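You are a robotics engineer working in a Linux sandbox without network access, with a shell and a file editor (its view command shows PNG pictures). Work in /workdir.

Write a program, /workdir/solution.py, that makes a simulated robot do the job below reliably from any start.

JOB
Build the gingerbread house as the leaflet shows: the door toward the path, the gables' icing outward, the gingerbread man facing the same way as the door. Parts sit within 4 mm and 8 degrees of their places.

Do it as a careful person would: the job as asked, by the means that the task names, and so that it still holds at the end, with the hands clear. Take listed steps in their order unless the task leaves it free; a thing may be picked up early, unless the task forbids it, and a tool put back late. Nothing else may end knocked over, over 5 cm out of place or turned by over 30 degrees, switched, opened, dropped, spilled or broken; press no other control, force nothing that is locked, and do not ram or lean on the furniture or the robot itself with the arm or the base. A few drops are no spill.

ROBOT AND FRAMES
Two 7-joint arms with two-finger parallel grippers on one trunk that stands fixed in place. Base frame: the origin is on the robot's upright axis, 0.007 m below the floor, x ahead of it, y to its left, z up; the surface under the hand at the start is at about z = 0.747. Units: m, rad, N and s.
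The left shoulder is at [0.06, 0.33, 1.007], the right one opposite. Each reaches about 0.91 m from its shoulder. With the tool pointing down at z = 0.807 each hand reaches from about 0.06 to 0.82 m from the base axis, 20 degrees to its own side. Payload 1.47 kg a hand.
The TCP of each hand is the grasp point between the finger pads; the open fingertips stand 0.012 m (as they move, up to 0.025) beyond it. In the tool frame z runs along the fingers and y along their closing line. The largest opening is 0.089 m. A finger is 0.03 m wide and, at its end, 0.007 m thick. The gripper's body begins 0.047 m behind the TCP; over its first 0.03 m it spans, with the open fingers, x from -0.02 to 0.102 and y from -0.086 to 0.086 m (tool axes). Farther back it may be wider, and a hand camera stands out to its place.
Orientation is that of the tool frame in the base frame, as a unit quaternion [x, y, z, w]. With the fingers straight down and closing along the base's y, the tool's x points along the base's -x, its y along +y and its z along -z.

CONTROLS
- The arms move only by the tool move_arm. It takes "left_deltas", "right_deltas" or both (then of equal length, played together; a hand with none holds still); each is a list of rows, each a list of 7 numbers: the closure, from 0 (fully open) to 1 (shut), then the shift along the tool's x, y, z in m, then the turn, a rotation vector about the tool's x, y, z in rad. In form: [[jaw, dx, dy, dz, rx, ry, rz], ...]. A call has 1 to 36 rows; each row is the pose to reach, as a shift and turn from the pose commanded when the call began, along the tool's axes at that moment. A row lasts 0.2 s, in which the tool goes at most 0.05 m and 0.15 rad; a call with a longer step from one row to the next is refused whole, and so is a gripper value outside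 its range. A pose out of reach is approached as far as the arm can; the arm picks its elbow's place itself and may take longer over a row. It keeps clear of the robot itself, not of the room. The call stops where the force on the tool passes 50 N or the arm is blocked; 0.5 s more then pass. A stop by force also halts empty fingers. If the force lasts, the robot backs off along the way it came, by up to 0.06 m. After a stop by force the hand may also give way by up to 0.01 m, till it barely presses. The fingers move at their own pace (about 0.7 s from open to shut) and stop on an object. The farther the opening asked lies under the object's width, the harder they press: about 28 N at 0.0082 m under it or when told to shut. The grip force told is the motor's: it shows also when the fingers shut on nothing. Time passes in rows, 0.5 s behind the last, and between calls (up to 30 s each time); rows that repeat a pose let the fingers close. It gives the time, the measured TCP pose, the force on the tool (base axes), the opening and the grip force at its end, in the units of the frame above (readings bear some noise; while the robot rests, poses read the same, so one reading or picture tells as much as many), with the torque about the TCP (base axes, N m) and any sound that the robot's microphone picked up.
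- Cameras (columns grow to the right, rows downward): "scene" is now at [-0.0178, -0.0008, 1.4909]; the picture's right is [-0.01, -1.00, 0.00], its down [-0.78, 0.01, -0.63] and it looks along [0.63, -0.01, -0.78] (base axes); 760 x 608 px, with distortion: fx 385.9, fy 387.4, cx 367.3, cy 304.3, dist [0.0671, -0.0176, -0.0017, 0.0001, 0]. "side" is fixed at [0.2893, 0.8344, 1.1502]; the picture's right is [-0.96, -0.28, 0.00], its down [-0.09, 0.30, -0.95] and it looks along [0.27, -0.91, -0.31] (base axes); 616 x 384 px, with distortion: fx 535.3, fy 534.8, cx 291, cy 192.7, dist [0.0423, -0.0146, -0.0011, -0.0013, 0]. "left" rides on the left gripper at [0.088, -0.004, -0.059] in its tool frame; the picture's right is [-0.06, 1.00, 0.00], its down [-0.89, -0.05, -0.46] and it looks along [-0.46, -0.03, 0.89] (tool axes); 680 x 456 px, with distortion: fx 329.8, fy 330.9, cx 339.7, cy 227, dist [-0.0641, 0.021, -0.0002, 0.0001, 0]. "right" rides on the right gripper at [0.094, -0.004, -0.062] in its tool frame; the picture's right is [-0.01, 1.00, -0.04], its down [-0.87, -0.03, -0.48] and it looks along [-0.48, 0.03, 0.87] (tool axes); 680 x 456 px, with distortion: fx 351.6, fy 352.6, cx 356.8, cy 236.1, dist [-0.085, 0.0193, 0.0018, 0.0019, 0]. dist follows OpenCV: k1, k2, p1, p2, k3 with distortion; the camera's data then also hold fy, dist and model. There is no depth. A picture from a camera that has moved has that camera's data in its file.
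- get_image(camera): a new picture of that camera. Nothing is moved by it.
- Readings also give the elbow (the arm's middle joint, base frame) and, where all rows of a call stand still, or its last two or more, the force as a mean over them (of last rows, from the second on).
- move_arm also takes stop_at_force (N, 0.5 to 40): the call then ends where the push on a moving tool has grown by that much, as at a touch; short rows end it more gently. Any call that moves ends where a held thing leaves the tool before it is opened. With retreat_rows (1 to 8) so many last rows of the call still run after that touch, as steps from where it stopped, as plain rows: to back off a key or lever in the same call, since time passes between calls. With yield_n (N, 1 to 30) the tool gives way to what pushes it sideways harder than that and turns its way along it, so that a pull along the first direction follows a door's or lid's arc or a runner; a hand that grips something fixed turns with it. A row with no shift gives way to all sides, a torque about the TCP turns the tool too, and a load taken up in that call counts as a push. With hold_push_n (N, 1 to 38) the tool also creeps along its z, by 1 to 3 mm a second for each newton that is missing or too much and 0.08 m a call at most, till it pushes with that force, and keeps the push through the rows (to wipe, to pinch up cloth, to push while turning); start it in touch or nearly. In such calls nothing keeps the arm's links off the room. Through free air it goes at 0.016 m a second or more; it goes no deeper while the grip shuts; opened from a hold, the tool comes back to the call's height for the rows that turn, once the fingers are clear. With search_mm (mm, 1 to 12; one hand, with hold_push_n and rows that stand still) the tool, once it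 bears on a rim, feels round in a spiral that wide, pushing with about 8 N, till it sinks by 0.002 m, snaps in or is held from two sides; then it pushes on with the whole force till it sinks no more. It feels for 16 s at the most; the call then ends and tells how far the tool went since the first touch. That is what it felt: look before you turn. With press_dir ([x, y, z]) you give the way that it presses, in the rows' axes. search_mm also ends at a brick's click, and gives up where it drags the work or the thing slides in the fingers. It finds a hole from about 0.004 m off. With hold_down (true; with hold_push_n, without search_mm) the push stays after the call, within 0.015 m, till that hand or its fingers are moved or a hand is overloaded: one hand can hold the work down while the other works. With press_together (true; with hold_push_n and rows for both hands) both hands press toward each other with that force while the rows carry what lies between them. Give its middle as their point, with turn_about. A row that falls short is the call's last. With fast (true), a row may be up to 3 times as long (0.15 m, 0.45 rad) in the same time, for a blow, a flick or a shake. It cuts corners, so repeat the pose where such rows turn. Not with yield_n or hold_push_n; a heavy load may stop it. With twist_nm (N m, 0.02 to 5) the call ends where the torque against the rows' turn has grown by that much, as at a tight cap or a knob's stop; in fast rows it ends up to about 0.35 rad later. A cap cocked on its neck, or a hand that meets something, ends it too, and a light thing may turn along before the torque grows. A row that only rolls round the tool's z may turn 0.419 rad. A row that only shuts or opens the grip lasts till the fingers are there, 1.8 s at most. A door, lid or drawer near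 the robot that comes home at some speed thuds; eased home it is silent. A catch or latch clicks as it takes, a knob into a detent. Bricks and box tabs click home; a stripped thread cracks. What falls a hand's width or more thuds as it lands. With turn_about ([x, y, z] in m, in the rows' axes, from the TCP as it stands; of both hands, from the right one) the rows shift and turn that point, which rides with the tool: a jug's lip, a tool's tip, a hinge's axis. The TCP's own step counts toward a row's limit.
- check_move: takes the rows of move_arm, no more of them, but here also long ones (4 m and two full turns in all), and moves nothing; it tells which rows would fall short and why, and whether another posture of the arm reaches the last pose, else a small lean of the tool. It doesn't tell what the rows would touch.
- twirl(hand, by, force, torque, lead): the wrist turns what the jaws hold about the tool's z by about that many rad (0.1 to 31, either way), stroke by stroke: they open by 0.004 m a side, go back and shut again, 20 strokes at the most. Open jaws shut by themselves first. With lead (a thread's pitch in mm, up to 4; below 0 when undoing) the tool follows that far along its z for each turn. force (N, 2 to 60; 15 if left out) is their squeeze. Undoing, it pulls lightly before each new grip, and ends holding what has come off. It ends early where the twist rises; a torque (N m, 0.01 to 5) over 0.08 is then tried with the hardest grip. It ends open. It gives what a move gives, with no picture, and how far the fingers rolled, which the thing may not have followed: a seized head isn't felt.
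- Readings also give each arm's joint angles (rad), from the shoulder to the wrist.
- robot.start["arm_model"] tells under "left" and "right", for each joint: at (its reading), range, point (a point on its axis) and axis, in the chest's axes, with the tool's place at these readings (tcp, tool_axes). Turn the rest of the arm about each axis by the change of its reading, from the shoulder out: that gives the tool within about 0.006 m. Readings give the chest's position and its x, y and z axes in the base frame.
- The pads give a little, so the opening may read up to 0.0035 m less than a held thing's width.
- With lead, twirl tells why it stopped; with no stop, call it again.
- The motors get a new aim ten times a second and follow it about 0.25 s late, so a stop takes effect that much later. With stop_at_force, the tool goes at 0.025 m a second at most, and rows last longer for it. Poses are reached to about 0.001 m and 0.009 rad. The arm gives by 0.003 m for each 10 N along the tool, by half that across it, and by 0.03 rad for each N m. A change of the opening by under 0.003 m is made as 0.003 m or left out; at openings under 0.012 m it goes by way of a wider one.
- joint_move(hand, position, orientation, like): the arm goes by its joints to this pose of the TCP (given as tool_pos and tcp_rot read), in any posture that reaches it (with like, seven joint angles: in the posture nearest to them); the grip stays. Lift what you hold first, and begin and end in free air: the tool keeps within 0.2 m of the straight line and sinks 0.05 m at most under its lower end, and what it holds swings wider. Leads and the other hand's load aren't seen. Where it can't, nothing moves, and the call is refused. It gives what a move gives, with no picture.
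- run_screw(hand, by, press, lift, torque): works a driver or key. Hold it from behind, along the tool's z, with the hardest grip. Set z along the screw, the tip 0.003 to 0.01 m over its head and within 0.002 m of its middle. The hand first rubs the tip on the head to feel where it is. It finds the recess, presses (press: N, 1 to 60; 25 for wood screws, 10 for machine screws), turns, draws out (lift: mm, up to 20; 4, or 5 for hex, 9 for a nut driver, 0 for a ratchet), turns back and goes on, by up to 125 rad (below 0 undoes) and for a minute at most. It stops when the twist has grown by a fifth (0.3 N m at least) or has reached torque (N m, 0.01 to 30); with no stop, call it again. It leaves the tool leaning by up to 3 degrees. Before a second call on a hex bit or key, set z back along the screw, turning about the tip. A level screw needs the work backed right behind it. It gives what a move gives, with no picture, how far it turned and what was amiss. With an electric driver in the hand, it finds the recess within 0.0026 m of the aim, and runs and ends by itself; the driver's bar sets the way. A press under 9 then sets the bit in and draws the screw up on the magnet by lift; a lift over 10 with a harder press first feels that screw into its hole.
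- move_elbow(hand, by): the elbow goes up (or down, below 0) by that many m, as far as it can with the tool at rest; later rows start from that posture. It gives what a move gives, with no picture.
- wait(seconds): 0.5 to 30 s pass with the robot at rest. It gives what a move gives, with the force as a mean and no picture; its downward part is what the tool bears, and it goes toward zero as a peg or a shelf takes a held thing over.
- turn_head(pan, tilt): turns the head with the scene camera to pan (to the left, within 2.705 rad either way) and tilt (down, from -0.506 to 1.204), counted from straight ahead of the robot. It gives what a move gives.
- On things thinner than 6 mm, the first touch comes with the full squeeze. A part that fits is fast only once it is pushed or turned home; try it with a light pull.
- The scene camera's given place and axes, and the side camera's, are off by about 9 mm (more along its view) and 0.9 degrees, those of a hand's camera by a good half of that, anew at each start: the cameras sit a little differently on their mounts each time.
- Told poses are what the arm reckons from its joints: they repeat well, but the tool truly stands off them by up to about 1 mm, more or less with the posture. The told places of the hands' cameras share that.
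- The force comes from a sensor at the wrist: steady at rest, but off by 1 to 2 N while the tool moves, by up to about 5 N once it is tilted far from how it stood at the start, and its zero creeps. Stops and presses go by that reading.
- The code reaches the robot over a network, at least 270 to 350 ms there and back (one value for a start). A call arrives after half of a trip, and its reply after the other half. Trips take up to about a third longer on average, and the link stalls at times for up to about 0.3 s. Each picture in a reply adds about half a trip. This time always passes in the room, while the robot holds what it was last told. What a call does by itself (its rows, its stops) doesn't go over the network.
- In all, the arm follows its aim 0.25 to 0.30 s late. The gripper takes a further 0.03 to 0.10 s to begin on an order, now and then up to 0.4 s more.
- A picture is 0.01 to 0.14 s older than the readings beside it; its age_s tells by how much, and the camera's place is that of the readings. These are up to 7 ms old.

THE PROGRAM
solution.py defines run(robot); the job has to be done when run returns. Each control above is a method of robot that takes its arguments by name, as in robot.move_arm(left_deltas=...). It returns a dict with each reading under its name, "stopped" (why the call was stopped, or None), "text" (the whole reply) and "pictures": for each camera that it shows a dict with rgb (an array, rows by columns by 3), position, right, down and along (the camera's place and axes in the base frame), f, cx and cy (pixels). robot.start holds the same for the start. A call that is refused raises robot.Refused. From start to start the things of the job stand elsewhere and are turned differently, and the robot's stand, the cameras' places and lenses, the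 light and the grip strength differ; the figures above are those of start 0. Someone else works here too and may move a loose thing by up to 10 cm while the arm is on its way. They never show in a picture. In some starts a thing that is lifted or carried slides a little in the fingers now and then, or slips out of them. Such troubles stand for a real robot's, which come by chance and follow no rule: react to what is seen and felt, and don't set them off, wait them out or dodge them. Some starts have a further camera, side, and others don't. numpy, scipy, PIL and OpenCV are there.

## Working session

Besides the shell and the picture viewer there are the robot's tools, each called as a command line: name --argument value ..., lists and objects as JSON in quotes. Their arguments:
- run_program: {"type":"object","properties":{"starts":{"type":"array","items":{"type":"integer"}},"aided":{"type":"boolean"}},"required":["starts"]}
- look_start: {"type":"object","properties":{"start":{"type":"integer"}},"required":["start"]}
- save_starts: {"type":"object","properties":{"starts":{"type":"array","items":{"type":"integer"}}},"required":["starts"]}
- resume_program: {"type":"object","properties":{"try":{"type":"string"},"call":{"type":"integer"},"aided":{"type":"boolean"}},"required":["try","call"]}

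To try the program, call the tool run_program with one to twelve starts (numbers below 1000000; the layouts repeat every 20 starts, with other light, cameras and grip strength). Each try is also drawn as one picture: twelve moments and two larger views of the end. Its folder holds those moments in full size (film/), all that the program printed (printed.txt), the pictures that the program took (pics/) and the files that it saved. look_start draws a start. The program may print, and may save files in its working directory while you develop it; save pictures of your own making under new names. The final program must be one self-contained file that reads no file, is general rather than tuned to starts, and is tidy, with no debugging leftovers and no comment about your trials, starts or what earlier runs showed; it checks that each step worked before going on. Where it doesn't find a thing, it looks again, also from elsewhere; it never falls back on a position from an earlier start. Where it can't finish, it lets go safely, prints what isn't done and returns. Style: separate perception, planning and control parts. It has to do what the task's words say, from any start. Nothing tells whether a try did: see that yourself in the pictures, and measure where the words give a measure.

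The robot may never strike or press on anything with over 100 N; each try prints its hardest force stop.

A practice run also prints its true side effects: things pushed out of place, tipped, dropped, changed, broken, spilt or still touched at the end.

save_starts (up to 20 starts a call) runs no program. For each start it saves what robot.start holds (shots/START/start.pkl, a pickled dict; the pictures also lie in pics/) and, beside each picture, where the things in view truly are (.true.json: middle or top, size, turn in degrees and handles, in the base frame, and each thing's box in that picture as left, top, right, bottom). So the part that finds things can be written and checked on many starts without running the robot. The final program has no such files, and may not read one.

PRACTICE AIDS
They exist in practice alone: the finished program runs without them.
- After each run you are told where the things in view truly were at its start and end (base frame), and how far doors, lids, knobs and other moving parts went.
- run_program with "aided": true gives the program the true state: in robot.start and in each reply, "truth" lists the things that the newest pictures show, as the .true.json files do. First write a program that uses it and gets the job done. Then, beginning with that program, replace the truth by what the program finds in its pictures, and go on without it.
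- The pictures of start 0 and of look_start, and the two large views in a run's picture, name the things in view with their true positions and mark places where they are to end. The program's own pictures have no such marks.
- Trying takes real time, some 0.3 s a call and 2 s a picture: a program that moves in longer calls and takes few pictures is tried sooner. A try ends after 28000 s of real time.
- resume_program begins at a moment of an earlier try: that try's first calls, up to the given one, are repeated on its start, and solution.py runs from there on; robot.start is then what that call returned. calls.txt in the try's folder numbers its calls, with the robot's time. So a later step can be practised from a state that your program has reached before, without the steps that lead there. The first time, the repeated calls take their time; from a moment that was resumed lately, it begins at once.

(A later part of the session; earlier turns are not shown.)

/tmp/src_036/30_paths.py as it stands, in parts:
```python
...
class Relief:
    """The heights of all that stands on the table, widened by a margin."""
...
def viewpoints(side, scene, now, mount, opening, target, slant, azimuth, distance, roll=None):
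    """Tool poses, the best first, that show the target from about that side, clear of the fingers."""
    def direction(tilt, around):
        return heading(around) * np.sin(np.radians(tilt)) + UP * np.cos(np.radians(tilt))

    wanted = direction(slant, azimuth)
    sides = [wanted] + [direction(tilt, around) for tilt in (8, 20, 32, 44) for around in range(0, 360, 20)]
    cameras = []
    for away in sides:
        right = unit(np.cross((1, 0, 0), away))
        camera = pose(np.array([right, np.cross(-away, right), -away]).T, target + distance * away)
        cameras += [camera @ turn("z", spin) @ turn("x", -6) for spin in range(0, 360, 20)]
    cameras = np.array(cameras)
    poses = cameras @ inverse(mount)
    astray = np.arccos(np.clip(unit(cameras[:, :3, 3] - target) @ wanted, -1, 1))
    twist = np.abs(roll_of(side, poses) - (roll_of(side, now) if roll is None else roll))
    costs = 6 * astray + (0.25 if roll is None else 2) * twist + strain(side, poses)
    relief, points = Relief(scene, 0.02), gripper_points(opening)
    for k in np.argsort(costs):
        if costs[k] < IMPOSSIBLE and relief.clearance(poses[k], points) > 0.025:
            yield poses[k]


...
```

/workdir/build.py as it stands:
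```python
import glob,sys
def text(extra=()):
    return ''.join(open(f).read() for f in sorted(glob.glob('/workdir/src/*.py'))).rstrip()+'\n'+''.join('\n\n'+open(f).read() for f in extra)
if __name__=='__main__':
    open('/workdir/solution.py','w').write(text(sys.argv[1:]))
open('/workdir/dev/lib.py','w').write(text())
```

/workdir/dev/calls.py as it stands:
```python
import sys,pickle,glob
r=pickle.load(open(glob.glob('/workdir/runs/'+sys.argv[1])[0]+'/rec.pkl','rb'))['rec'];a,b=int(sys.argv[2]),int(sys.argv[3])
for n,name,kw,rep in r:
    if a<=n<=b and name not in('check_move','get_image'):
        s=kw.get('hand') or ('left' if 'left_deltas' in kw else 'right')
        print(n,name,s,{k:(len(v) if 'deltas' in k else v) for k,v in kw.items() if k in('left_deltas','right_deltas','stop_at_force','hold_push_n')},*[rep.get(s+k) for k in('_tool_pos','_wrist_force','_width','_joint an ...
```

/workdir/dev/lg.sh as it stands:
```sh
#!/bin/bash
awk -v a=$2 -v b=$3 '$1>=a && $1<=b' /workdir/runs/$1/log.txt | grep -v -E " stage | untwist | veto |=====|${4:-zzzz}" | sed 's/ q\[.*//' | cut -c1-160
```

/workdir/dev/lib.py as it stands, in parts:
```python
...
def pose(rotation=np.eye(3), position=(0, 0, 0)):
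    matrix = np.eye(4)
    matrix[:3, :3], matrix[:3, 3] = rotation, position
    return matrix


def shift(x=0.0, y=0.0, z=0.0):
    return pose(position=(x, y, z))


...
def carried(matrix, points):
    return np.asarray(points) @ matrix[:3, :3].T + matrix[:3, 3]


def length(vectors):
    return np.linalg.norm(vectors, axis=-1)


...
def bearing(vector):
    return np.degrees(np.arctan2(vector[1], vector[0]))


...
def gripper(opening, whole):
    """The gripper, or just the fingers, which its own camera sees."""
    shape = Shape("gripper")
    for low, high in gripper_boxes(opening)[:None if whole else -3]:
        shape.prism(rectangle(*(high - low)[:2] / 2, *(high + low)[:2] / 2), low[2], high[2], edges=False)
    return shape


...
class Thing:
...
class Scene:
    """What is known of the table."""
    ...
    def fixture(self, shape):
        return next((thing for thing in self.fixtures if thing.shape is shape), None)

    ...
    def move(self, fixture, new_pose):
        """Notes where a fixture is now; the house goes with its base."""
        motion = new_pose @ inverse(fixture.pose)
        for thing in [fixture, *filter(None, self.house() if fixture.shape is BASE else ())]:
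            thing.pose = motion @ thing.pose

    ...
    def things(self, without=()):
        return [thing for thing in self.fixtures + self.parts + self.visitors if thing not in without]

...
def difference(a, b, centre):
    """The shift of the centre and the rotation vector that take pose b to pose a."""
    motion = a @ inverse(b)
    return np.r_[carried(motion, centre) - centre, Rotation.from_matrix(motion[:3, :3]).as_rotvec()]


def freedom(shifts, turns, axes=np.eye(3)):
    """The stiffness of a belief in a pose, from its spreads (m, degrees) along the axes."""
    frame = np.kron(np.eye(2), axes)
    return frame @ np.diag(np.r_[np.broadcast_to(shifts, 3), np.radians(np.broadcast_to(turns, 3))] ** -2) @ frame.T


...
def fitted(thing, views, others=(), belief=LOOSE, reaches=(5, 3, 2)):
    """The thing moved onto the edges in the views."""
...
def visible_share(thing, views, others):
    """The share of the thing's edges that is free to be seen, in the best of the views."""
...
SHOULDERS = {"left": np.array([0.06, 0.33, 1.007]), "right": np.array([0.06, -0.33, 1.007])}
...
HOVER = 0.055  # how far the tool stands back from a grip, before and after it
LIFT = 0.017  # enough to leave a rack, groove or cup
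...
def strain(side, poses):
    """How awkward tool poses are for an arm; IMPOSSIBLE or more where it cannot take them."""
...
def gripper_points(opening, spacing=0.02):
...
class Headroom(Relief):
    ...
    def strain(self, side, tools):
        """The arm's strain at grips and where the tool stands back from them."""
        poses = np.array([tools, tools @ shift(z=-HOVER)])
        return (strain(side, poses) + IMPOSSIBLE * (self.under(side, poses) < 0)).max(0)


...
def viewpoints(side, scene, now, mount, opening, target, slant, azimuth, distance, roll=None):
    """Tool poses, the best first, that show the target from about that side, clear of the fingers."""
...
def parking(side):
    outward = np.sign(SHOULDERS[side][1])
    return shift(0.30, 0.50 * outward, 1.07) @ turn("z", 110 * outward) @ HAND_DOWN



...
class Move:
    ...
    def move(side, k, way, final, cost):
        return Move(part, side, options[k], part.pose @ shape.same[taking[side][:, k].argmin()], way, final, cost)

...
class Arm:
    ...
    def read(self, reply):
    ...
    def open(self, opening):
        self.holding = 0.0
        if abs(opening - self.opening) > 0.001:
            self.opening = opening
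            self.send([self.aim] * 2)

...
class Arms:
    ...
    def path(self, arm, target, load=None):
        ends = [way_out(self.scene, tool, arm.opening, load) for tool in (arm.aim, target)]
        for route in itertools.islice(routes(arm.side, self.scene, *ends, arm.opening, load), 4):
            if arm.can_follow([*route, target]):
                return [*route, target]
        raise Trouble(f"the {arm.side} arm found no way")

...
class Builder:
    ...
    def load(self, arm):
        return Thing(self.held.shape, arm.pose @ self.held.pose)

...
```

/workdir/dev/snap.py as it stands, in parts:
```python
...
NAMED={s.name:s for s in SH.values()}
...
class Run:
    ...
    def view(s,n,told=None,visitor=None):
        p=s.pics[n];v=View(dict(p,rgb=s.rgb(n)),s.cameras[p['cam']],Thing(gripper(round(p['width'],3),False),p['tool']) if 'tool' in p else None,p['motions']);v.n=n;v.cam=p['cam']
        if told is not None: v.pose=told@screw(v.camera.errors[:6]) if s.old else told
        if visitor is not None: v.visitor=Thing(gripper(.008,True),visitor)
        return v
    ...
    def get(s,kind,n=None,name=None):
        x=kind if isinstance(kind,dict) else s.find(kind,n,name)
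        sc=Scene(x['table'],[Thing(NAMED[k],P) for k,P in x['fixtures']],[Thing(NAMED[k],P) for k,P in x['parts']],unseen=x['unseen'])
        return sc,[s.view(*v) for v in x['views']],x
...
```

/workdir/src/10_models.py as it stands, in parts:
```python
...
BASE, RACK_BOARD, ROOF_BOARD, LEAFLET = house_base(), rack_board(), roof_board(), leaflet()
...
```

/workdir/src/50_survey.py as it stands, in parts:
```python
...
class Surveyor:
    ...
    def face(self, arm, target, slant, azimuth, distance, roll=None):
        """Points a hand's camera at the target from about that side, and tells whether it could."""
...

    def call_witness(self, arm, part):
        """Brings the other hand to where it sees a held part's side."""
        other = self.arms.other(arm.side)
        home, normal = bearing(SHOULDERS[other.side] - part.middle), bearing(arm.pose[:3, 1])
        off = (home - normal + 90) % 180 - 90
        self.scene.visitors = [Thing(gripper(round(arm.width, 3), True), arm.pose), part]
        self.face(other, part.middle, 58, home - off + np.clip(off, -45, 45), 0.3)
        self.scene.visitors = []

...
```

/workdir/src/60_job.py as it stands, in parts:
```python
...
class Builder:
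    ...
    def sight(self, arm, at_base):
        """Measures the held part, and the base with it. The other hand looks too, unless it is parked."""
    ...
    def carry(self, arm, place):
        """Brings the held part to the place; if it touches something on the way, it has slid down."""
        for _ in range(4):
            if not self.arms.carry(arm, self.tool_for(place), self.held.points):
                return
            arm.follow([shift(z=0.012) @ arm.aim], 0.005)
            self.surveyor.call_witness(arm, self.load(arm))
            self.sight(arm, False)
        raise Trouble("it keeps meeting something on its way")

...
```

```bash
cd /workdir; ls runs/036_start85 runs/036_start85/film; dev/lg.sh 036_start85 413 470; grep -E "fixture|found (tree|ginger)" runs/036_start85/log.txt; cat dev/data.py | head -60
```

```text
runs/036_start85:
calls.txt
film
film.png
log.txt
pics
pics0.pkl
pics1.pkl
pics2.pkl
pics3.pkl
printed.txt
rec.pkl
solution.py

runs/036_start85/film:
00_0s.png
01_35s.png
02_79s.png
03_128s.png
04_215s.png
05_300s.png
06_380s.png
07_528s.png
08_741s.png
09_925s.png
10_1096s.png
11_1258s.png
413 898 refit tree 1 0.42 [-0. 0.6 0. ][-0. -0. -0.4] tilt 0.6
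413 898 TROUBLE it is not where it was
441 945 fixture rack board 8 1.24 [ 0.5 -2.7 -0.1][-0. -0. -0.5]
441 945 refit tree 8 0.80 [ 0. 1.9 -0.1][ 0. 0. -0.] tilt 0.5
441 945 scan [285.7 198.7 736.5] 8 lost []
444 954 plan right tree w8 pen0.0 cost 0.9 tilt 1>0 from [283.8 198.5 782. ] 12s
447 960 refit tree 1 1.14 [-0.3 -0.2 0. ][ 0.2 -0.1 0.2] tilt 0.3
449 962 refit tree 1 1.49 [ 0. 0.1 -0. ][ 0.3 -0. -0.1] tilt 0.0
451 967 close True 0.008 22.1
454 979 carry ok [411.5 131.5 842.8]
458 979 TROUBLE the left arm found no way
462 979 TROUBLE the left arm found no way
466 979 TROUBLE the left arm found no way
470 979 TROUBLE the left arm found no way
64 114 fixture roof board 8 1.22 [ 2.3 0.4 -0.2][-0. -0. 0.2]
91 157 fixture rack board 8 0.77 [-2.6 -0.3 -0.5][0. 0. 0.1]
91 157 found tree [285.7 198.7 782.1] up [-0.0, -0.01, 1.0] 0.92 0.92 0.00
91 157 found gingerbread man [294.6 283.2 779. ] up [0.0, -0.01, 1.0] 0.91 0.91 4.09
328 689 fixture house base 8 1.17 [-0.1 -0.4 -0.3][-0. -0. -0.1]
441 945 fixture rack board 8 1.24 [ 0.5 -2.7 -0.1][-0. -0. -0.5]
589 1246 fixture house base 8 1.01 [-0.3 -0.1 -0.3][0. 0. 0.1]
import pickle,glob,sys,json
sys.path.insert(0,'/workdir/dev')
import numpy as np,cv2
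RUN={n:(f'016_start{n}' if n in(2,4,7) else f'017_start{n}' if n<12 else f'018_start{n}') for n in range(20)}
def load(n):
    d=pickle.load(open(f'/workdir/runs/{RUN[n]}/shots.pkl','rb'))
    for s in d['shots']: s['pic']['rgb']=cv2.imdecode(s['pic']['rgb'],1)
    d['start']=pickle.load(open(f'/workdir/shots/{n}/start.pkl','rb'))
    return d
from lib import *
SH={'house base':BASE,'gingerbread board':RACK_BOARD,'roof board':ROOF_BOARD,'gingerbread leaflet':LEAFLET,'door gable':DOOR_GABLE,'window gable':WINDOW_GABLE,'side wall':SIDE_WALL,'roof panel':ROOF_PANEL,'gingerbread chimney':CHIMNEY,'gingerbread tree':TREE,'gingerbread man':MAN,'peppermint stick':STICK}
def thing_of(t):
    sh=SH[t['name']];z=t['foot_top_z'][0]+{BASE:SLAB,RACK_BOARD:BOARD,ROOF_BOARD:BOARD}.get(sh,0)
    th=Thing(sh,shift(*t['centre'][:2],z)@turn('z',t['yaw']));th.t=t
    return th
def truths(lists):
    out={}
    for l in lists:
        for t in l or []:
            if t['name'] in SH: out[(t['name'],round(t['centre'][0],2),round(t['centre'][1],2))]=t
    return [thing_of(t) for t in out.values()]
def get(n):
    d=load(n);cams={k:Camera() for k in('left','right','scene')};V={}
    for s in d['shots']:
        hand=Thing(gripper(round(s["width"],3),False),s['tool']) if s['tool'] is not None else None
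        v=View(s['pic'],cams[s['cam']],hand);v.cam=s['cam'];V.setdefault(s['tag'],[]).append(v)
    T=truths([s['truth'] for s in d['shots']]+[json.load(open(f))['things'] for f in glob.glob(f'/workdir/shots/{n}/pics/*.true.json')])
    return V,cams,T
def draw(view,things,others=(),k=2,col=(0,255,0),im=None):
    if im is None: im=cv2.resize(view.rgb,None,fx=k,fy=k,interpolation=cv2.INTER_CUBIC)
    for th in things:
        idx,w=shown_edges(th,view,[o for o in list(things)+list(others) if o is not th])
        for u in view.project(carried(th.pose,th.shape.edges[idx,0])):
            cv2.circle(im,tuple(np.round(((u+.5)*k-.5)*16).astype(int)),12,col,-1,cv2.LINE_AA,4)
    return im
def save(name,ims,cols=3):
    h=max(i.shape[0] for i in ims);w=max(i.shape[1] for i in ims)
    ims=[np.pad(i,((0,h-i.shape[0]),(0,w-i.shape[1]),(0,0))) for i in ims]
    while len(ims)%cols: ims.append(ims[0]*0)
    cv2.imwrite(name,np.vstack([np.hstack(ims[i:i+cols]) for i in range(0,len(ims),cols)])[...,::-1])
def crop(im,view,p,k,hw,hh):
    u=(view.project(p)*k).astype(int);P=np.pad(im,((2000,2000),(2000,2000),(0,0)))
    u=np.clip(u,-500,3000)
    return P[2000+u[1]-hh:2000+u[1]+hh,2000+u[0]-hw:2000+u[0]+hw].copy()
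np.set_printoptions(precision=2,suppress=True,linewidth=200)
def getc(n):
    V,cams,T=get(n);B,c=pickle.load(open('/workdir/dev/cal.pkl','rb'))[n]
    for k in c: cams[k].correction=c[k]
    for t in T:
        if t.shape is BASE: t.pose=B
    return V,cams,T
def one(T,sh): return next((t for t in T if t.shape is sh),None)
```

```bash
cd /workdir; cat > /tmp/t10.py <<'EOF'
import sys;sys.path.insert(0,'/workdir/dev')
from snap import *
R=Run('036_start85')
sc,_,_=R.get('plan',[x['n'] for x in R.snaps if x['kind']=='plan' and x['n']<372][-1])
rb=sc.fixture(RACK_BOARD)
print(rb.pose[:3,3],bearing(rb.pose[:3,0]))
for n in sorted(R.pics):
    if R.pics[n]['cam']=='scene' or n<65: continue
    v=R.view(n);sh=visible_share(rb,[v],[t for t in sc.things(without=[rb])])
    if sh>.3:
        f=fitted(rb,[v],sc.things(without=[rb]),freedom((.004,.004,.0002),(.02,.02,1)),(10,8,5,3,2));d=difference(f.pose,rb.pose,rb.middle)
        print(n,v.cam,'%.2f %.2f'%(sh,f.score),d[:3]*1e3,np.degrees(d[5]).round(2))
EOF
python3 /tmp/t10.py
```

```text
[0.4  0.25 0.75] -83.7816653874355
70 left 0.91 0.73 [-0.21 -0.31  0.02] -0.1
73 left 0.90 1.08 [-0.14 -0.24 -0.04] -0.03
76 left 0.61 1.14 [ 0.59 -0.19 -0.  ] -0.18
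79 left 0.93 0.95 [-0.07 -0.27 -0.12] -0.01
82 left 0.83 0.92 [-0.37  0.6  -0.05] -0.04
85 left 0.90 1.04 [ 0.49  0.2  -0.01] -0.05
88 left 0.91 0.37 [ 0.12  0.62 -0.  ] -0.04
91 left 0.91 0.86 [-0.22  0.77 -0.12] 0.04
99 left 0.87 0.64 [ 0.46  0.88 -0.  ] -0.06
101 left 0.84 0.59 [0.66 0.89 0.05] -0.1
111 right 0.65 0.94 [ 0.21  1.03 -0.01] 0.36
115 right 0.65 0.98 [ 0.2   1.13 -0.01] 0.28
120 left 0.39 0.98 [ 1.3   0.5  -0.02] 0.05
128 left 0.57 0.76 [0.26 2.25 0.01] -0.01
132 left 0.89 1.05 [ 0.05  0.35 -0.22] -0.09
134 left 0.87 0.99 [-0.05  0.43 -0.28] -0.11
143 right 0.34 1.22 [ 0.9   2.31 -0.  ] -0.22
147 right 0.34 1.27 [0.84 2.52 0.  ] -0.27
152 left 0.31 0.97 [0.45 1.32 0.  ] -0.16
157 left 0.76 1.01 [ 1.    1.53 -0.04] -0.21
161 left 0.89 1.09 [-0.48  0.08 -0.16] -0.16
163 left 0.89 0.95 [-0.54  0.3  -0.14] -0.23
198 left 0.36 0.84 [-0.96  0.22  0.01] -0.31
207 left 0.80 1.24 [-2.58 -0.02  0.  ] -0.43
209 left 0.75 1.29 [-2.27  0.19  0.1 ] -0.44
217 left 0.80 0.98 [-1.56 -0.13 -0.  ] -0.57
218 right 0.81 1.07 [-1.94  0.49 -0.01] -0.39
221 left 0.73 0.76 [-0.45 -0.02 -0.13] -0.52
222 right 0.81 1.08 [-2.    0.58 -0.01] -0.36
224 left 0.41 0.70 [-0.07  1.19 -0.  ] -0.49
225 right 0.81 1.00 [-2.01  0.63 -0.  ] -0.29
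227 left 0.44 0.73 [0.6  1.53 0.01] -0.19
228 right 0.81 1.07 [-2.09  0.42 -0.02] -0.38
233 left 0.65 1.02 [-1.53  1.11 -0.01] -0.52
257 left 0.69 1.22 [-2.13 -0.42  0.07] -0.3
261 left 0.69 1.16 [-2.14 -0.46  0.07] -0.3
285 right 0.45 1.22 [-1.55  1.88 -0.01] -0.34
289 right 0.39 1.04 [-1.2   1.09  0.  ] -0.51
295 right 0.37 1.07 [-0.81  1.33  0.01] -0.71
300 right 0.55 1.30 [-1.43  1.14 -0.  ] -0.57
306 left 0.56 1.21 [-1.39  1.17 -0.01] -0.66
309 left 0.41 1.49 [-1.44  1.63  0.  ] -0.41
312 left 0.78 1.18 [-0.99  1.21  0.01] -0.38
315 left 0.41 1.21 [-1.27  0.74  0.01] -0.58
325 left 0.38 1.17 [-1.39  0.48 -0.01] -0.37
328 left 0.92 1.21 [-1.36  0.15 -0.06] -0.22
350 right 0.52 1.12 [-2.66  2.63  0.01] -0.42
354 right 0.52 1.03 [-2.71  2.54  0.01] -0.34
368 left 0.85 1.21 [-1.38  0.61 -0.  ] -0.37
375 right 0.70 1.25 [-2.07  0.04  0.23] -0.38
377 right 0.66 1.19 [-1.78 -0.35  0.26] -0.41
405 right 0.38 1.21 [-0.98  0.78  0.  ] -0.3
413 left 0.72 1.01 [-2.96 -1.04 -0.13] -0.47
419 left 0.89 1.02 [-2.47 -1.08 -0.13] -0.55
422 left 0.94 1.48 [-2.66 -0.9  -0.03] -0.51
425 left 0.46 1.35 [-2.27 -0.96  0.03] -0.66
428 left 0.54 1.15 [1.59 0.06 0.  ] -0.48
431 left 0.91 1.20 [-2.64 -1.26  0.08] -0.2
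434 left 0.91 1.51 [-2.62 -0.61 -0.14] -0.4
438 left 0.79 1.20 [-1.35 -0.81  0.  ] -0.55
441 left 0.82 1.19 [-2.07 -0.4  -0.05] -0.58
447 right 0.60 1.32 [-2.11 -0.5   0.07] -0.35
449 right 0.56 1.30 [-2.3  -0.37  0.13] -0.29
473 right 0.35 1.26 [-1.84 -0.04  0.  ] -0.36
474 left 0.88 1.23 [-2.22 -0.08  0.13] -0.41
477 right 0.31 1.11 [-1.64  0.05 -0.  ] -0.38
478 left 0.88 1.23 [-2.23 -0.02  0.12] -0.43
481 left 0.88 1.23 [-2.23 -0.1   0.11] -0.45
493 right 0.39 1.48 [-1.77 -0.24  0.03] -0.37
530 right 0.55 1.45 [-1.39  0.91  0.01] -0.47
562 right 0.69 1.25 [-1.37  0.5   0.  ] -0.4
567 left 0.37 1.15 [-1.77  1.02 -0.01] -0.33
570 left 0.64 1.22 [-1.61  1.   -0.05] -0.76
573 left 0.73 1.11 [-1.14  1.09  0.03] -0.35
576 left 0.54 1.14 [-1.29  0.39 -0.02] -0.56
582 left 0.39 1.40 [-1.99  0.9  -0.02] -0.58
586 left 0.48 1.11 [-1.75  0.78  0.  ] -0.48
589 left 0.94 1.12 [-1.42  0.26 -0.07] -0.3
```

```bash
cd /workdir; python3 dev/calls.py 036_start85 158 207 | sed 's/\] 0\.0[0-9]* \[.*\] /] /' | cut -c1-200; dev/lg.sh 036_start85 157 210
```

```text
160 move_arm left {'left_deltas': 12} [0.39, 0.2527, 0.8676] [0.6, -0.1, 0.1]  
162 move_arm left {'left_deltas': 6, 'stop_at_force': 4} [0.3884, 0.2516, 0.8511] [0.5, -0.1, 0.0]  
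164 move_arm left {'left_deltas': 8, 'stop_at_force': 4} [0.387, 0.2515, 0.8129] [0.7, 0.1, -0.1]  
165 move_arm left {'left_deltas': 2} [0.3875, 0.2516, 0.813] [1.6, 0.2, 0.0]  
166 move_arm left {'left_deltas': 6} [0.3866, 0.2516, 0.8298] [0.6, -0.3, -0.8]  
168 move_arm left {'left_deltas': 36, 'stop_at_force': 3.5} [0.4251, -0.0554, 0.8561] [0.8, -0.1, -0.4]  
169 move_arm left {'left_deltas': 21, 'stop_at_force': 3.5} [0.526, -0.0596, 0.8519] [0.5, 0.1, -0.3]  
171 move_arm right {'right_deltas': 18} [0.3778, -0.0344, 0.9743] [-0.2, -0.5, -1.0]  
175 move_arm left {'left_deltas': 6, 'stop_at_force': 4} [0.5261, -0.0603, 0.8309] [0.9, 0.0, -0.5]  
178 move_arm left {'left_deltas': 15, 'stop_at_force': 4} [0.5161, 0.0064, 0.8305] [0.7, -0.1, -0.6]  
181 move_arm left {'left_deltas': 7, 'stop_at_force': 4} [0.5179, -0.0056, 0.8312] [0.7, 0.1, -0.4]  
184 move_arm left {'left_deltas': 3} [0.5179, -0.0056, 0.8313] [0.6, 0.1, -0.6]  
185 move_arm left {'left_deltas': 23, 'stop_at_force': 4} [0.518, -0.0057, 0.8242] [0.6, 0.2, 0.0] stopped in row 9 (left hand): the force on the tool changed by as much as was asked; the c 
186 move_arm left {'left_deltas': 4} [0.5178, -0.0058, 0.8305] [0.5, 0.1, -0.8]  
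189 move_arm left {'left_deltas': 3} [0.5174, -0.0067, 0.8302] [0.7, 0.1, -0.6]  
190 move_arm left {'left_deltas': 22, 'stop_at_force': 4} [0.5175, -0.0065, 0.8249] [0.2, 0.8, 0.5] stopped in row 9 (left hand): the force on the tool changed by as much as was asked; the c 
191 move_arm left {'left_deltas': 4} [0.5176, -0.0063, 0.8311] [0.4, -0.1, -0.6]  
194 move_arm left {'left_deltas': 3} [0.5177, -0.0052, 0.8308] [0.7, 0.0, -0.6]  
195 move_arm left {'left_deltas': 23, 'stop_at_force': 4} [0.5184, -0.0053, 0.8143] [0.7, -0.2, 0.6] stopped in row 17 (left hand): the force on the tool changed by as much as was asked; the  
196 move_arm left {'left_deltas': 2} [0.5184, -0.0054, 0.8143] [0.6, -0.1, 0.1]  
197 move_arm left {'left_deltas': 7} [0.5182, -0.0042, 0.8691] [0.6, -0.1, 0.0]  
200 move_arm right {'right_deltas': 18} [0.3008, -0.5006, 1.0702] [0.5, 0.2, -0.2]  
202 move_arm left {'left_deltas': 11} [0.4984, -0.0696, 0.9161] [0.6, 0.1, 0.2]  
206 move_arm left {'left_deltas': 23} [0.3351, 0.2316, 0.8645] [0.8, -0.3, -0.1]  
157 324 base True sh 0.60 1.09 [-0.1 -0.2 0.2][-0. -0. 0.1]
157 324 refit window gable 2 1.14 [-0.1 0.4 -0.7][-0.2 0.1 -0.1] tilt 0.2
157 324 icing False 47.3 [15.1, 0.0, 47.3, 0.0]
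157 324 refit door gable 2 1.12 [-0.1 -0.7 0.3][-0. -0.2 0.4] tilt 0.3
158 324 plan left side wall w8 pen0.0 cost 0.0 tilt 2>0 from [386.1 251.8 779.4] 13s
161 334 refit side wall 1 0.89 [-0.2 0.3 -0. ][ 0.1 -0. -0.3] tilt 2.3
163 337 refit side wall 1 0.82 [-0.1 -0. -0. ][ 0. 0.1 -0.2] tilt 2.3
165 342 close True 0.0075 24.5
169 370 carry ok [526. -59.6 851.9]
173 375 base True sh 0.37 1.00 [ 0.3 -0.1 -0. ][0. 0. 0.2]
173 375 anchor [ 0.2 -0.5 -0.4][0. 0. 0.] slant 64
173 375 hand 2 0.96 [0.2 0.3 0.2][0. 0. 0.2] tilt 0.4
177 379 base True sh 0.34 0.90 [0.1 0.3 0. ][-0. -0. -0.]
177 379 anchor [ 0.3 -0.3 -0.3][0. 0. 0.] slant 64
177 379 hand 2 0.96 [0.1 0.1 0.1][0.1 0.1 0.1] tilt 0.4
180 385 base True sh 0.40 0.85 [-0.2 -0. -0.1][ 0. -0. -0.1]
180 385 anchor [ 0.1 -0.3 -0.6][ 0. 0. -0.1] slant 64
180 385 hand 2 0.77 [-0.1 -0.1 -0.1][ 0. 0. -0.4] tilt 0.1
183 390 base True sh 0.39 0.91 [-0.1 -0.1 0. ][-0. -0. 0.1]
183 390 anchor [-0. -0.4 -0.5][ 0. 0. -0.] slant 64
183 390 hand 2 0.72 [ 0. -0.1 0. ][0. 0. 0.1] tilt 0.2
185 396 lower 10.3 err [-0.3 -0. 10.3][-0.1 0.1 -0. ]
188 397 base True sh 0.38 0.91 [ 0.1 -0.3 0.1][-0. -0. -0.]
188 397 anchor [ 0.1 -0.6 -0.5][ 0. 0. -0.1] slant 64
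188 397 hand 2 0.80 [ 0.3 -0. 0.1][-0. 0.2 -0.1] tilt 0.2
190 404 lower 11.0 err [ 0.2 -0.6 11. ][-0.2 0.3 -0. ]
193 406 base True sh 0.38 0.91 [0. 0.2 0.1][-0. -0. 0.]
193 406 anchor [ 0.1 -0.4 -0.5][ 0. 0. -0.1] slant 64
193 406 hand 2 0.79 [0. 0. 0.][0. 0. 0.] tilt 0.3
195 413 lower 0.4 err [-0.1 0.4 0.4][-0.2 -0.2 -0.2]
203 426 base True sh 0.74 0.93 [ 0. 0.3 -0.1][-0. -0. -0.1]
203 426 refit side wall 2 0.97 [ 0.1 -0.5 -1.2][ 0.5 -0.1 0.1] tilt 0.5
203 426 icing False 43.8 [43.8, -0.8]
203 426 refit door gable 2 1.00 [-0.1 0.1 0.6][-0.1 -0.4 0.3] tilt 0.5
203 426 refit window gable 2 1.03 [ 0.2 -0.2 -0.7][ 0.3 -0.1 0.1] tilt 0.1
204 426 plan left side wall w8 pen0.2 cost 0.6 tilt 15>15 from [333.2 245.9 778.9] 6s
207 435 refit side wall 1 0.81 [ 0.3 1.1 -0. ][-0.3 -0. -0.5] tilt 0.3
209 438 refit side wall 1 0.92 [ 0.1 -0. -0. ][0. 0. 0.1] tilt 0.3
```

```bash
cd /workdir; cat > /tmp/t11.py <<'EOF'
import sys;sys.path.insert(0,'/workdir/dev')
from snap import *
import lib
def vp(side, scene, now, mount, opening, target, slant, azimuth, distance, margin):
    old=lib.Relief
    class R2(old):
        def __init__(s,sc,m): old.__init__(s,sc,margin)
    lib.Relief=R2
    try: return next(lib.viewpoints(side, scene, now, mount, opening, target, slant, azimuth, distance),None)
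    finally: lib.Relief=old
for d in sorted(glob.glob('/workdir/runs/036*')):
    R=pickle.load(open(d+'/rec.pkl','rb'));groups=[]
    for x in R['snaps']:
        if x['kind']=='plan': groups.append([])
        if x['kind']=='hand': groups[-1].append(x)
    for g in groups:
        if not g: continue
        x=g[0];sc=Scene(x['table'],[Thing(NAMED[k],P) for k,P in x['fixtures']],[Thing(NAMED[k],P) for k,P in x['parts']],unseen=0)
        e=[e for e in R['rec'] if e[0]<x['n'] and e[1]=='move_arm'][-1][3]
        side=min(SHOULDERS,key=lambda s:length(e[s+'_tool_pos']-x['tool'][:3,3]));o='left' if side=='right' else 'right'
        part=Thing(NAMED[x['name']],x['pose']);w=round(e[side+'_width'],3);wo=round(e[o+'_width'],3)
        home, normal = bearing(SHOULDERS[o] - part.middle), bearing(x['tool'][:3, 1]);off = (home - normal + 90) % 180 - 90;az=home - off + np.clip(off, -45, 45)
        tools=[y['tool'] for y in g];tools+=[shift(z=-LIFT)@tools[-1]@shift(z=-HOVER)]
        out=''
        for ts,margin,dist in((tools[:1],.02,.3),(tools,.02,.3),(tools,.035,.3),(tools,.035,.33)):
            sc.visitors=[part,*(Thing(gripper(w,True),t) for t in ts)]
            T=vp(o,sc,parking(o),R['mounts'][o],wo,part.middle,58,az,dist,margin)
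            if T is None: out+=' | none';continue
            c=(T@R['mounts'][o])[:3,3]-part.middle
            gap=min(KDTree(carried(T,gripper_points(round(wo,2),.01))).query(carried(t,gripper_points(round(w,2),.01)))[0].min() for t in tools)
            out+=' | sl%3.0f off%4.0f st%4.1f gap%4.0f'%(np.degrees(np.arccos(c[2]/length(c))),(bearing(c)-normal+90)%180-90,strain(o,T),gap*1e3)
        if x['name']=='side wall' or int(out.split('gap')[1][:4])<35: print(d[-2:],x['name'][:6],out,flush=True)
EOF
python3 build.py dev/trace.py; python3 /tmp/t11.py
```

```text
80 side w  | sl 58 off -45 st 0.5 gap   5 | sl 58 off -45 st 1.6 gap  63 | sl 58 off -45 st 1.6 gap  63 | sl 58 off -45 st 1.6 gap  92
80 side w  | sl 58 off  45 st 0.5 gap  47 | sl 58 off  45 st 0.5 gap  47 | sl 58 off  45 st 0.5 gap  47 | sl 58 off  45 st 0.4 gap  67
80 ginger  | sl 44 off  22 st 0.6 gap  11 | sl 44 off  22 st 0.9 gap  24 | sl 58 off  23 st 2.0 gap  56 | sl 44 off  22 st 0.7 gap  44
80 tree  | sl 44 off -38 st 0.3 gap  13 | sl 58 off -45 st 2.0 gap  35 | sl 58 off -45 st 2.1 gap  61 | sl 58 off -45 st 1.6 gap  63
80 pepper  | sl 58 off  45 st 1.1 gap  32 | sl 58 off  45 st 1.1 gap  32 | sl 58 off  45 st 2.1 gap  90 | sl 58 off  45 st 1.7 gap 110
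81 door g  | sl 44 off  32 st 0.5 gap  23 | sl 58 off  37 st 2.6 gap  48 | sl 58 off  37 st 2.6 gap  48 | sl 44 off  32 st 0.5 gap  50
81 window  | sl 44 off  32 st 0.5 gap  22 | sl 58 off  31 st 2.0 gap  46 | sl 58 off  31 st 2.0 gap  46 | sl 58 off  31 st 1.7 gap  79
81 side w  | sl 58 off  45 st 0.4 gap  34 | sl 58 off  45 st 0.4 gap  34 | sl 58 off  45 st 0.5 gap  49 | sl 58 off  45 st 0.4 gap  58
81 side w  | sl 58 off -45 st 1.7 gap  51 | sl 58 off -45 st 1.7 gap  51 | sl 58 off -45 st 1.7 gap  51 | sl 58 off -45 st 1.6 gap  75
81 ginger  | sl 44 off -48 st 0.4 gap  31 | sl 44 off -48 st 0.4 gap  31 | sl 44 off -48 st 1.2 gap  42 | sl 44 off -48 st 0.4 gap  54
82 side w  | sl 58 off -45 st 0.5 gap  35 | sl 58 off -45 st 0.5 gap  35 | sl 58 off -45 st 1.8 gap 114 | sl 58 off -45 st 0.4 gap  67
82 side w  | sl 58 off -45 st 2.2 gap  35 | sl 58 off -45 st 2.2 gap  35 | sl 44 off -25 st 1.1 gap  42 | sl 58 off -45 st 2.0 gap  54
83 door g  | sl 44 off  30 st 1.0 gap  24 | sl 44 off  30 st 1.6 gap  24 | sl 44 off  30 st 0.7 gap  38 | sl 44 off  30 st 0.9 gap  41
83 side w  | sl 58 off  45 st 0.3 gap  39 | sl 58 off  45 st 0.3 gap  39 | sl 58 off  45 st 0.3 gap  39 | sl 58 off  45 st 0.3 gap  62
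83 side w  | sl 58 off -45 st 0.3 gap   3 | sl 58 off -45 st 1.8 gap  47 | sl 58 off -45 st 1.8 gap  47 | sl 58 off -45 st 1.8 gap  70
84 side w  | sl 44 off  27 st 0.6 gap   1 | sl 44 off -13 st 1.2 gap  26 | none | sl 44 off -33 st 1.3 gap  49
84 side w  | sl 44 off  27 st 0.6 gap   2 | sl 58 off  27 st 1.7 gap  62 | sl 58 off  27 st 1.7 gap  62 | sl 58 off  27 st 2.1 gap  40
84 side w  | sl 58 off -45 st 0.8 gap  29 | sl 58 off -45 st 0.8 gap  29 | sl 58 off -45 st 2.0 gap  87 | sl 58 off -45 st 0.8 gap  49
84 side w  | sl 44 off  46 st 0.5 gap  37 | sl 44 off  46 st 0.5 gap  37 | sl 58 off  40 st 2.0 gap  50 | sl 44 off  46 st 0.5 gap  51
84 roof p  | sl 44 off -33 st 1.6 gap  22 | sl 44 off  27 st 1.3 gap  53 | sl 44 off  27 st 1.3 gap  53 | sl 44 off  27 st 1.3 gap  69
84 pepper  | sl 58 off  45 st 0.3 gap  32 | sl 58 off  45 st 0.3 gap  32 | sl 58 off  45 st 0.3 gap  44 | sl 58 off  45 st 0.3 gap  55
85 door g  | sl 44 off  30 st 0.7 gap  31 | sl 44 off  30 st 0.7 gap  31 | sl 44 off  30 st 0.6 gap  48 | sl 44 off  30 st 0.6 gap  49
85 window  | sl 44 off  31 st 0.8 gap  29 | sl 44 off  31 st 0.8 gap  29 | sl 58 off  28 st 1.4 gap  64 | sl 58 off  28 st 2.1 gap  83
85 side w  | sl 58 off  45 st 0.4 gap  46 | sl 58 off  45 st 0.4 gap  46 | sl 58 off  45 st 0.4 gap  46 | sl 58 off  45 st 0.4 gap  70
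85 side w  | sl 58 off -45 st 0.3 gap   2 | sl 58 off -45 st 2.1 gap  40 | sl 44 off  -5 st 1.2 gap  43 | sl 58 off -45 st 2.0 gap  71
85 ginger  | sl 44 off -50 st 0.4 gap  30 | sl 44 off -50 st 0.4 gap  30 | sl 58 off -45 st 2.4 gap  52 | sl 44 off -50 st 0.4 gap  54
85 tree  | sl 44 off -10 st 0.1 gap  24 | sl 44 off -10 st 0.1 gap  24 | sl 32 off -30 st 1.0 gap  40 | sl 44 off -10 st 0.1 gap  45
86 window  | sl 44 off  31 st 0.7 gap  34 | sl 44 off  31 st 0.7 gap  34 | sl 58 off  34 st 2.0 gap  64 | sl 44 off  31 st 0.5 gap  48
86 side w  | sl 44 off  36 st 0.3 gap   3 | sl 58 off  26 st 2.0 gap  27 | sl 44 off  16 st 0.7 gap  42 | sl 58 off  26 st 1.6 gap  50
86 side w  | sl 58 off -45 st 0.7 gap   3 | sl 58 off -45 st 1.9 gap  30 | sl 44 off -64 st 0.8 gap  43 | sl 58 off -45 st 1.8 gap  53
86 pepper  | sl 44 off   0 st 0.4 gap  27 | sl 44 off   0 st 0.4 gap  27 | sl 44 off -20 st 1.2 gap  47 | sl 44 off   0 st 0.4 gap  48
87 side w  | sl 44 off  35 st 0.6 gap   3 | sl 58 off  29 st 1.6 gap  64 | sl 58 off  29 st 1.6 gap  64 | sl 58 off  29 st 2.2 gap  40
87 side w  | sl 58 off -45 st 0.7 gap   2 | sl 58 off -45 st 2.0 gap  34 | sl 58 off -45 st 2.4 gap  42 | sl 58 off -45 st 2.0 gap  64
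88 side w  | sl 44 off  10 st 1.2 gap   5 | sl 44 off  30 st 1.8 gap  32 | sl 44 off  50 st 1.3 gap  41 | sl 58 off   7 st 2.4 gap  38
88 side w  | sl 44 off  30 st 1.0 gap  31 | sl 44 off  30 st 1.0 gap  31 | sl 44 off  10 st 0.8 gap  61 | sl 44 off  30 st 1.1 gap  57
89 side w  | sl 58 off -45 st 0.3 gap  55 | sl 58 off -45 st 0.3 gap  55 | sl 58 off -45 st 0.3 gap  55 | sl 58 off -45 st 0.3 gap  80
89 side w  | sl 58 off -45 st 0.4 gap   1 | sl 58 off -45 st 2.5 gap  34 | sl 58 off -45 st 3.3 gap  47 | sl 58 off -45 st 1.4 gap  39
89 ginger  | sl 44 off -36 st 0.6 gap  30 | sl 44 off -36 st 0.6 gap  30 | sl 58 off -44 st 2.5 gap  49 | sl 44 off -36 st 0.6 gap  56
89 pepper  | sl 58 off  45 st 0.4 gap  33 | sl 58 off  45 st 0.4 gap  33 | sl 58 off  45 st 0.4 gap  42 | sl 58 off  45 st 0.4 gap  58
90 side w  | sl 58 off  17 st 2.0 gap   2 | sl 44 off -29 st 1.5 gap  23 | none | sl 58 off  17 st 4.3 gap  45
90 side w  | sl 58 off  45 st 0.4 gap  33 | sl 58 off  45 st 0.4 gap  33 | sl 58 off  45 st 1.8 gap  47 | sl 58 off  45 st 0.5 gap  56
99 side w  | sl 44 off -20 st 1.0 gap  31 | sl 44 off -20 st 1.0 gap  31 | sl 44 off   0 st 1.0 gap  41 | sl 44 off -20 st 1.0 gap  51
99 side w  | sl 58 off -15 st 1.7 gap  16 | sl 58 off -15 st 2.6 gap  31 | sl 58 off -15 st 3.8 gap  45 | sl 58 off -15 st 1.6 gap  38
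99 tree  | sl 58 off -45 st 0.5 gap  24 | sl 58 off -45 st 0.5 gap  24 | sl 44 off -45 st 1.0 gap  46 | sl 58 off -45 st 0.4 gap  49
99 pepper  | sl 44 off -35 st 0.4 gap  28 | sl 44 off -35 st 0.4 gap  28 | sl 58 off -45 st 2.3 gap  57 | sl 44 off -35 st 0.4 gap  47
```

```bash
cd /workdir; cat dev/ed.py; cat build.py; cat > /tmp/e1.py <<'EOF'
import sys;sys.path.insert(0,'/workdir/dev')
import re
def sub(f,a,b):
    p='/workdir/src/'+f;s=open(p).read();assert s.count(a)==1,(f,a,s.count(a));open(p,'w').write(s.replace(a,b))
sub('50_survey.py','''    def call_witness(self, arm, part):
        """Brings the other hand to where it sees a held part's side."""''','''    def call_witness(self, arm, part, tools=()):
        """Brings the other hand to where it sees a held part's side, and leaves room for the tool poses to come."""''')
sub('50_survey.py','''        self.scene.visitors = [Thing(gripper(round(arm.width, 3), True), arm.pose), part]
        self.face(other, part.middle, 58, home - off + np.clip(off, -45, 45), 0.3)
''','''        self.scene.visitors = [part, *(Thing(gripper(round(arm.width, 3), True), tool) for tool in (arm.pose, *tools))]
        for distance in (0.315, 0.37):
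            if self.face(other, part.middle, 58, home - off + np.clip(off, -45, 45), distance):
                break
''')
sub('60_job.py','''        self.surveyor.call_witness(arm, self.load(arm))
        self.sight(arm, move.final)''','''        self.surveyor.call_witness(arm, self.load(arm), map(self.tool_for, move.entry))
        self.sight(arm, move.final)''')
sub('30_paths.py','relief, points = Relief(scene, 0.02), gripper_points(opening)','relief, points = Relief(scene, 0.028), gripper_points(opening)')
EOF
python3 /tmp/e1.py; python3 build.py dev/trace.py; python3 dev/lint.py; grep -E "^4(5[4-9]|[67][0-9]) " runs/036_start85/log.txt | cut -c1-170 | head -30; grep -B3 -A1 "found no way" runs/036_start90/log.txt | cut -c1-170 | head -20
```

```text
def sub(f,*pairs):
    f='/workdir/'+f;s=open(f).read()
    for a,b in zip(pairs[::2],pairs[1::2]):
        assert s.count(a)==1,(f,s.count(a),a[:70])
        s=s.replace(a,b)
    open(f,'w').write(s)
def between(f,start,end,new):
    f='/workdir/'+f;s=open(f).read();assert s.count(start)==1,(s.count(start),start)
    i=s.index(start);j=s.index(end,i+1) if end else len(s)
    open(f,'w').write(s[:i]+new+s[j:])
import glob,sys
def text(extra=()):
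    return ''.join(open(f).read() for f in sorted(glob.glob('/workdir/src/*.py'))).rstrip()+'\n'+''.join('\n\n'+open(f).read() for f in extra)
if __name__=='__main__':
    open('/workdir/solution.py','w').write(text(sys.argv[1:]))
open('/workdir/dev/lib.py','w').write(text())
unknown attrs {'get_image', 'joint_move', 'check_move', 'Refused', 'turn_head', 'move_arm'}
unknown names set()
unused {'run', '_'}
long [708, 816, 1192, 2249]
454 979 carry ok [411.5 131.5 842.8]
455 979 veto left row 14: the arm would meet the other arm q[-0.2 -0.7 -0.3 2.3 -0.2 1.5 -1.6]
456 979 veto left row 23: the arm would meet the other arm q[-0.2 -0.7 -0.3 2.3 -0.2 1.5 -1.6]
457 979 veto left row 22: the arm would meet the other arm q[-0.2 -0.7 -0.3 2.3 -0.2 1.5 -1.6]
458 979 veto left row 26: the arm would meet the other arm q[-0.2 -0.7 -0.3 2.3 -0.2 1.5 -1.6]
458 979 TROUBLE the left arm found no way
459 979 veto left row 14: the arm would meet the other arm q[-0.2 -0.7 -0.3 2.3 -0.2 1.5 -1.6]
460 979 veto left row 23: the arm would meet the other arm q[-0.2 -0.7 -0.3 2.3 -0.2 1.5 -1.6]
461 979 veto left row 22: the arm would meet the other arm q[-0.2 -0.7 -0.3 2.3 -0.2 1.5 -1.6]
462 979 veto left row 26: the arm would meet the other arm q[-0.2 -0.7 -0.3 2.3 -0.2 1.5 -1.6]
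462 979 TROUBLE the left arm found no way
463 979 veto left row 15: the arm would meet the other arm q[-0.2 -0.7 -0.3 2.3 -0.2 1.5 -1.6]
464 979 veto left row 24: the arm would meet the other arm q[-0.2 -0.7 -0.3 2.3 -0.2 1.5 -1.6]
465 979 veto left row 23: the arm would meet the other arm q[-0.2 -0.7 -0.3 2.3 -0.2 1.5 -1.6]
466 979 veto left row 25: the arm would meet the other arm q[-0.2 -0.7 -0.3 2.3 -0.2 1.5 -1.6]
466 979 TROUBLE the left arm found no way
467 979 veto left row 15: the arm would meet the other arm q[-0.2 -0.7 -0.3 2.3 -0.2 1.5 -1.6]
468 979 veto left row 24: the arm would meet the other arm q[-0.2 -0.7 -0.3 2.3 -0.2 1.5 -1.6]
469 979 veto left row 23: the arm would meet the other arm q[-0.2 -0.7 -0.3 2.3 -0.2 1.5 -1.6]
470 979 veto left row 25: the arm would meet the other arm q[-0.2 -0.7 -0.3 2.3 -0.2 1.5 -1.6]
470 979 TROUBLE the left arm found no way
474 989 base True sh 0.32 1.12 [-1.1 -0.8 0. ][-0. -0. 0.1]
474 989 anchor [-0. 1. -0.3][-0. 0. -0.1] slant 48
474 989 hand 2 0.99 [ 0.2 -0. -0.2][-0. 0.1 0. ] tilt 0.1
478 993 base True sh 0.34 0.95 [-0. 0.3 -0. ][-0. -0. 0.]
478 993 anchor [-0.1 1.2 -0.2][-0. 0. -0.2] slant 48
478 993 hand 2 1.03 [0.2 0. 0. ][-0.1 -0. 0. ] tilt 0.1
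4 8 untwist left q[ 0.4 -0.9 -0.6 2.3 -0.5 1.6 -1.3] > [-0.6 -0.6 -0. 2.3 -0. 1.5 -1.8]
8 17 untwist right q[ 0.2 -0.8 -0.5 2.3 -0.4 1.6 -1.4] > [-0.6 -0.6 -0. 2.3 -0. 1.5 -1.8]
26 51 REFUSED it found no way there; nothing moved
32 67 untwist right q[-2.7 0.9 2.5 2.3 -0.5 1.7 -1.2] > [-0.6 -0.6 -0. 2.3 -0. 1.5 -1.8]
--
202 444 veto right row 15: the arm would meet the other arm q[-0.2 -0.7 -0.3 2.3 -0.2 1.5 -1.6]
203 444 veto right row 15: the arm would meet the other arm q[-0.2 -0.7 -0.3 2.3 -0.2 1.5 -1.6]
204 444 veto right row 18: the arm would meet the other arm q[-0.2 -0.7 -0.3 2.3 -0.2 1.5 -1.6]
204 444 TROUBLE the right arm found no way
205 444 veto right row 17: the arm would meet the other arm q[-0.2 -0.7 -0.3 2.3 -0.2 1.5 -1.6]
206 444 veto right row 15: the arm would meet the other arm q[-0.2 -0.7 -0.3 2.3 -0.2 1.5 -1.6]
207 444 veto right row 15: the arm would meet the other arm q[-0.2 -0.7 -0.3 2.3 -0.2 1.5 -1.6]
208 444 veto right row 18: the arm would meet the other arm q[-0.2 -0.7 -0.3 2.3 -0.2 1.5 -1.6]
208 444 TROUBLE the right arm found no way
209 444 veto right row 19: the arm would meet the other arm q[-0.2 -0.7 -0.3 2.3 -0.2 1.5 -1.6]
210 444 veto right row 16: the arm would meet the other arm q[-0.2 -0.7 -0.3 2.3 -0.2 1.5 -1.6]
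211 444 veto right row 17: the arm would meet the other arm q[-0.2 -0.7 -0.3 2.3 -0.2 1.5 -1.6]
212 444 veto right row 19: the arm would meet the other arm q[-0.2 -0.7 -0.3 2.3 -0.2 1.5 -1.6]
212 444 TROUBLE the right arm found no way
213 444 veto right row 19: the arm would meet the other arm q[-0.2 -0.7 -0.3 2.3 -0.2 1.5 -1.6]
```

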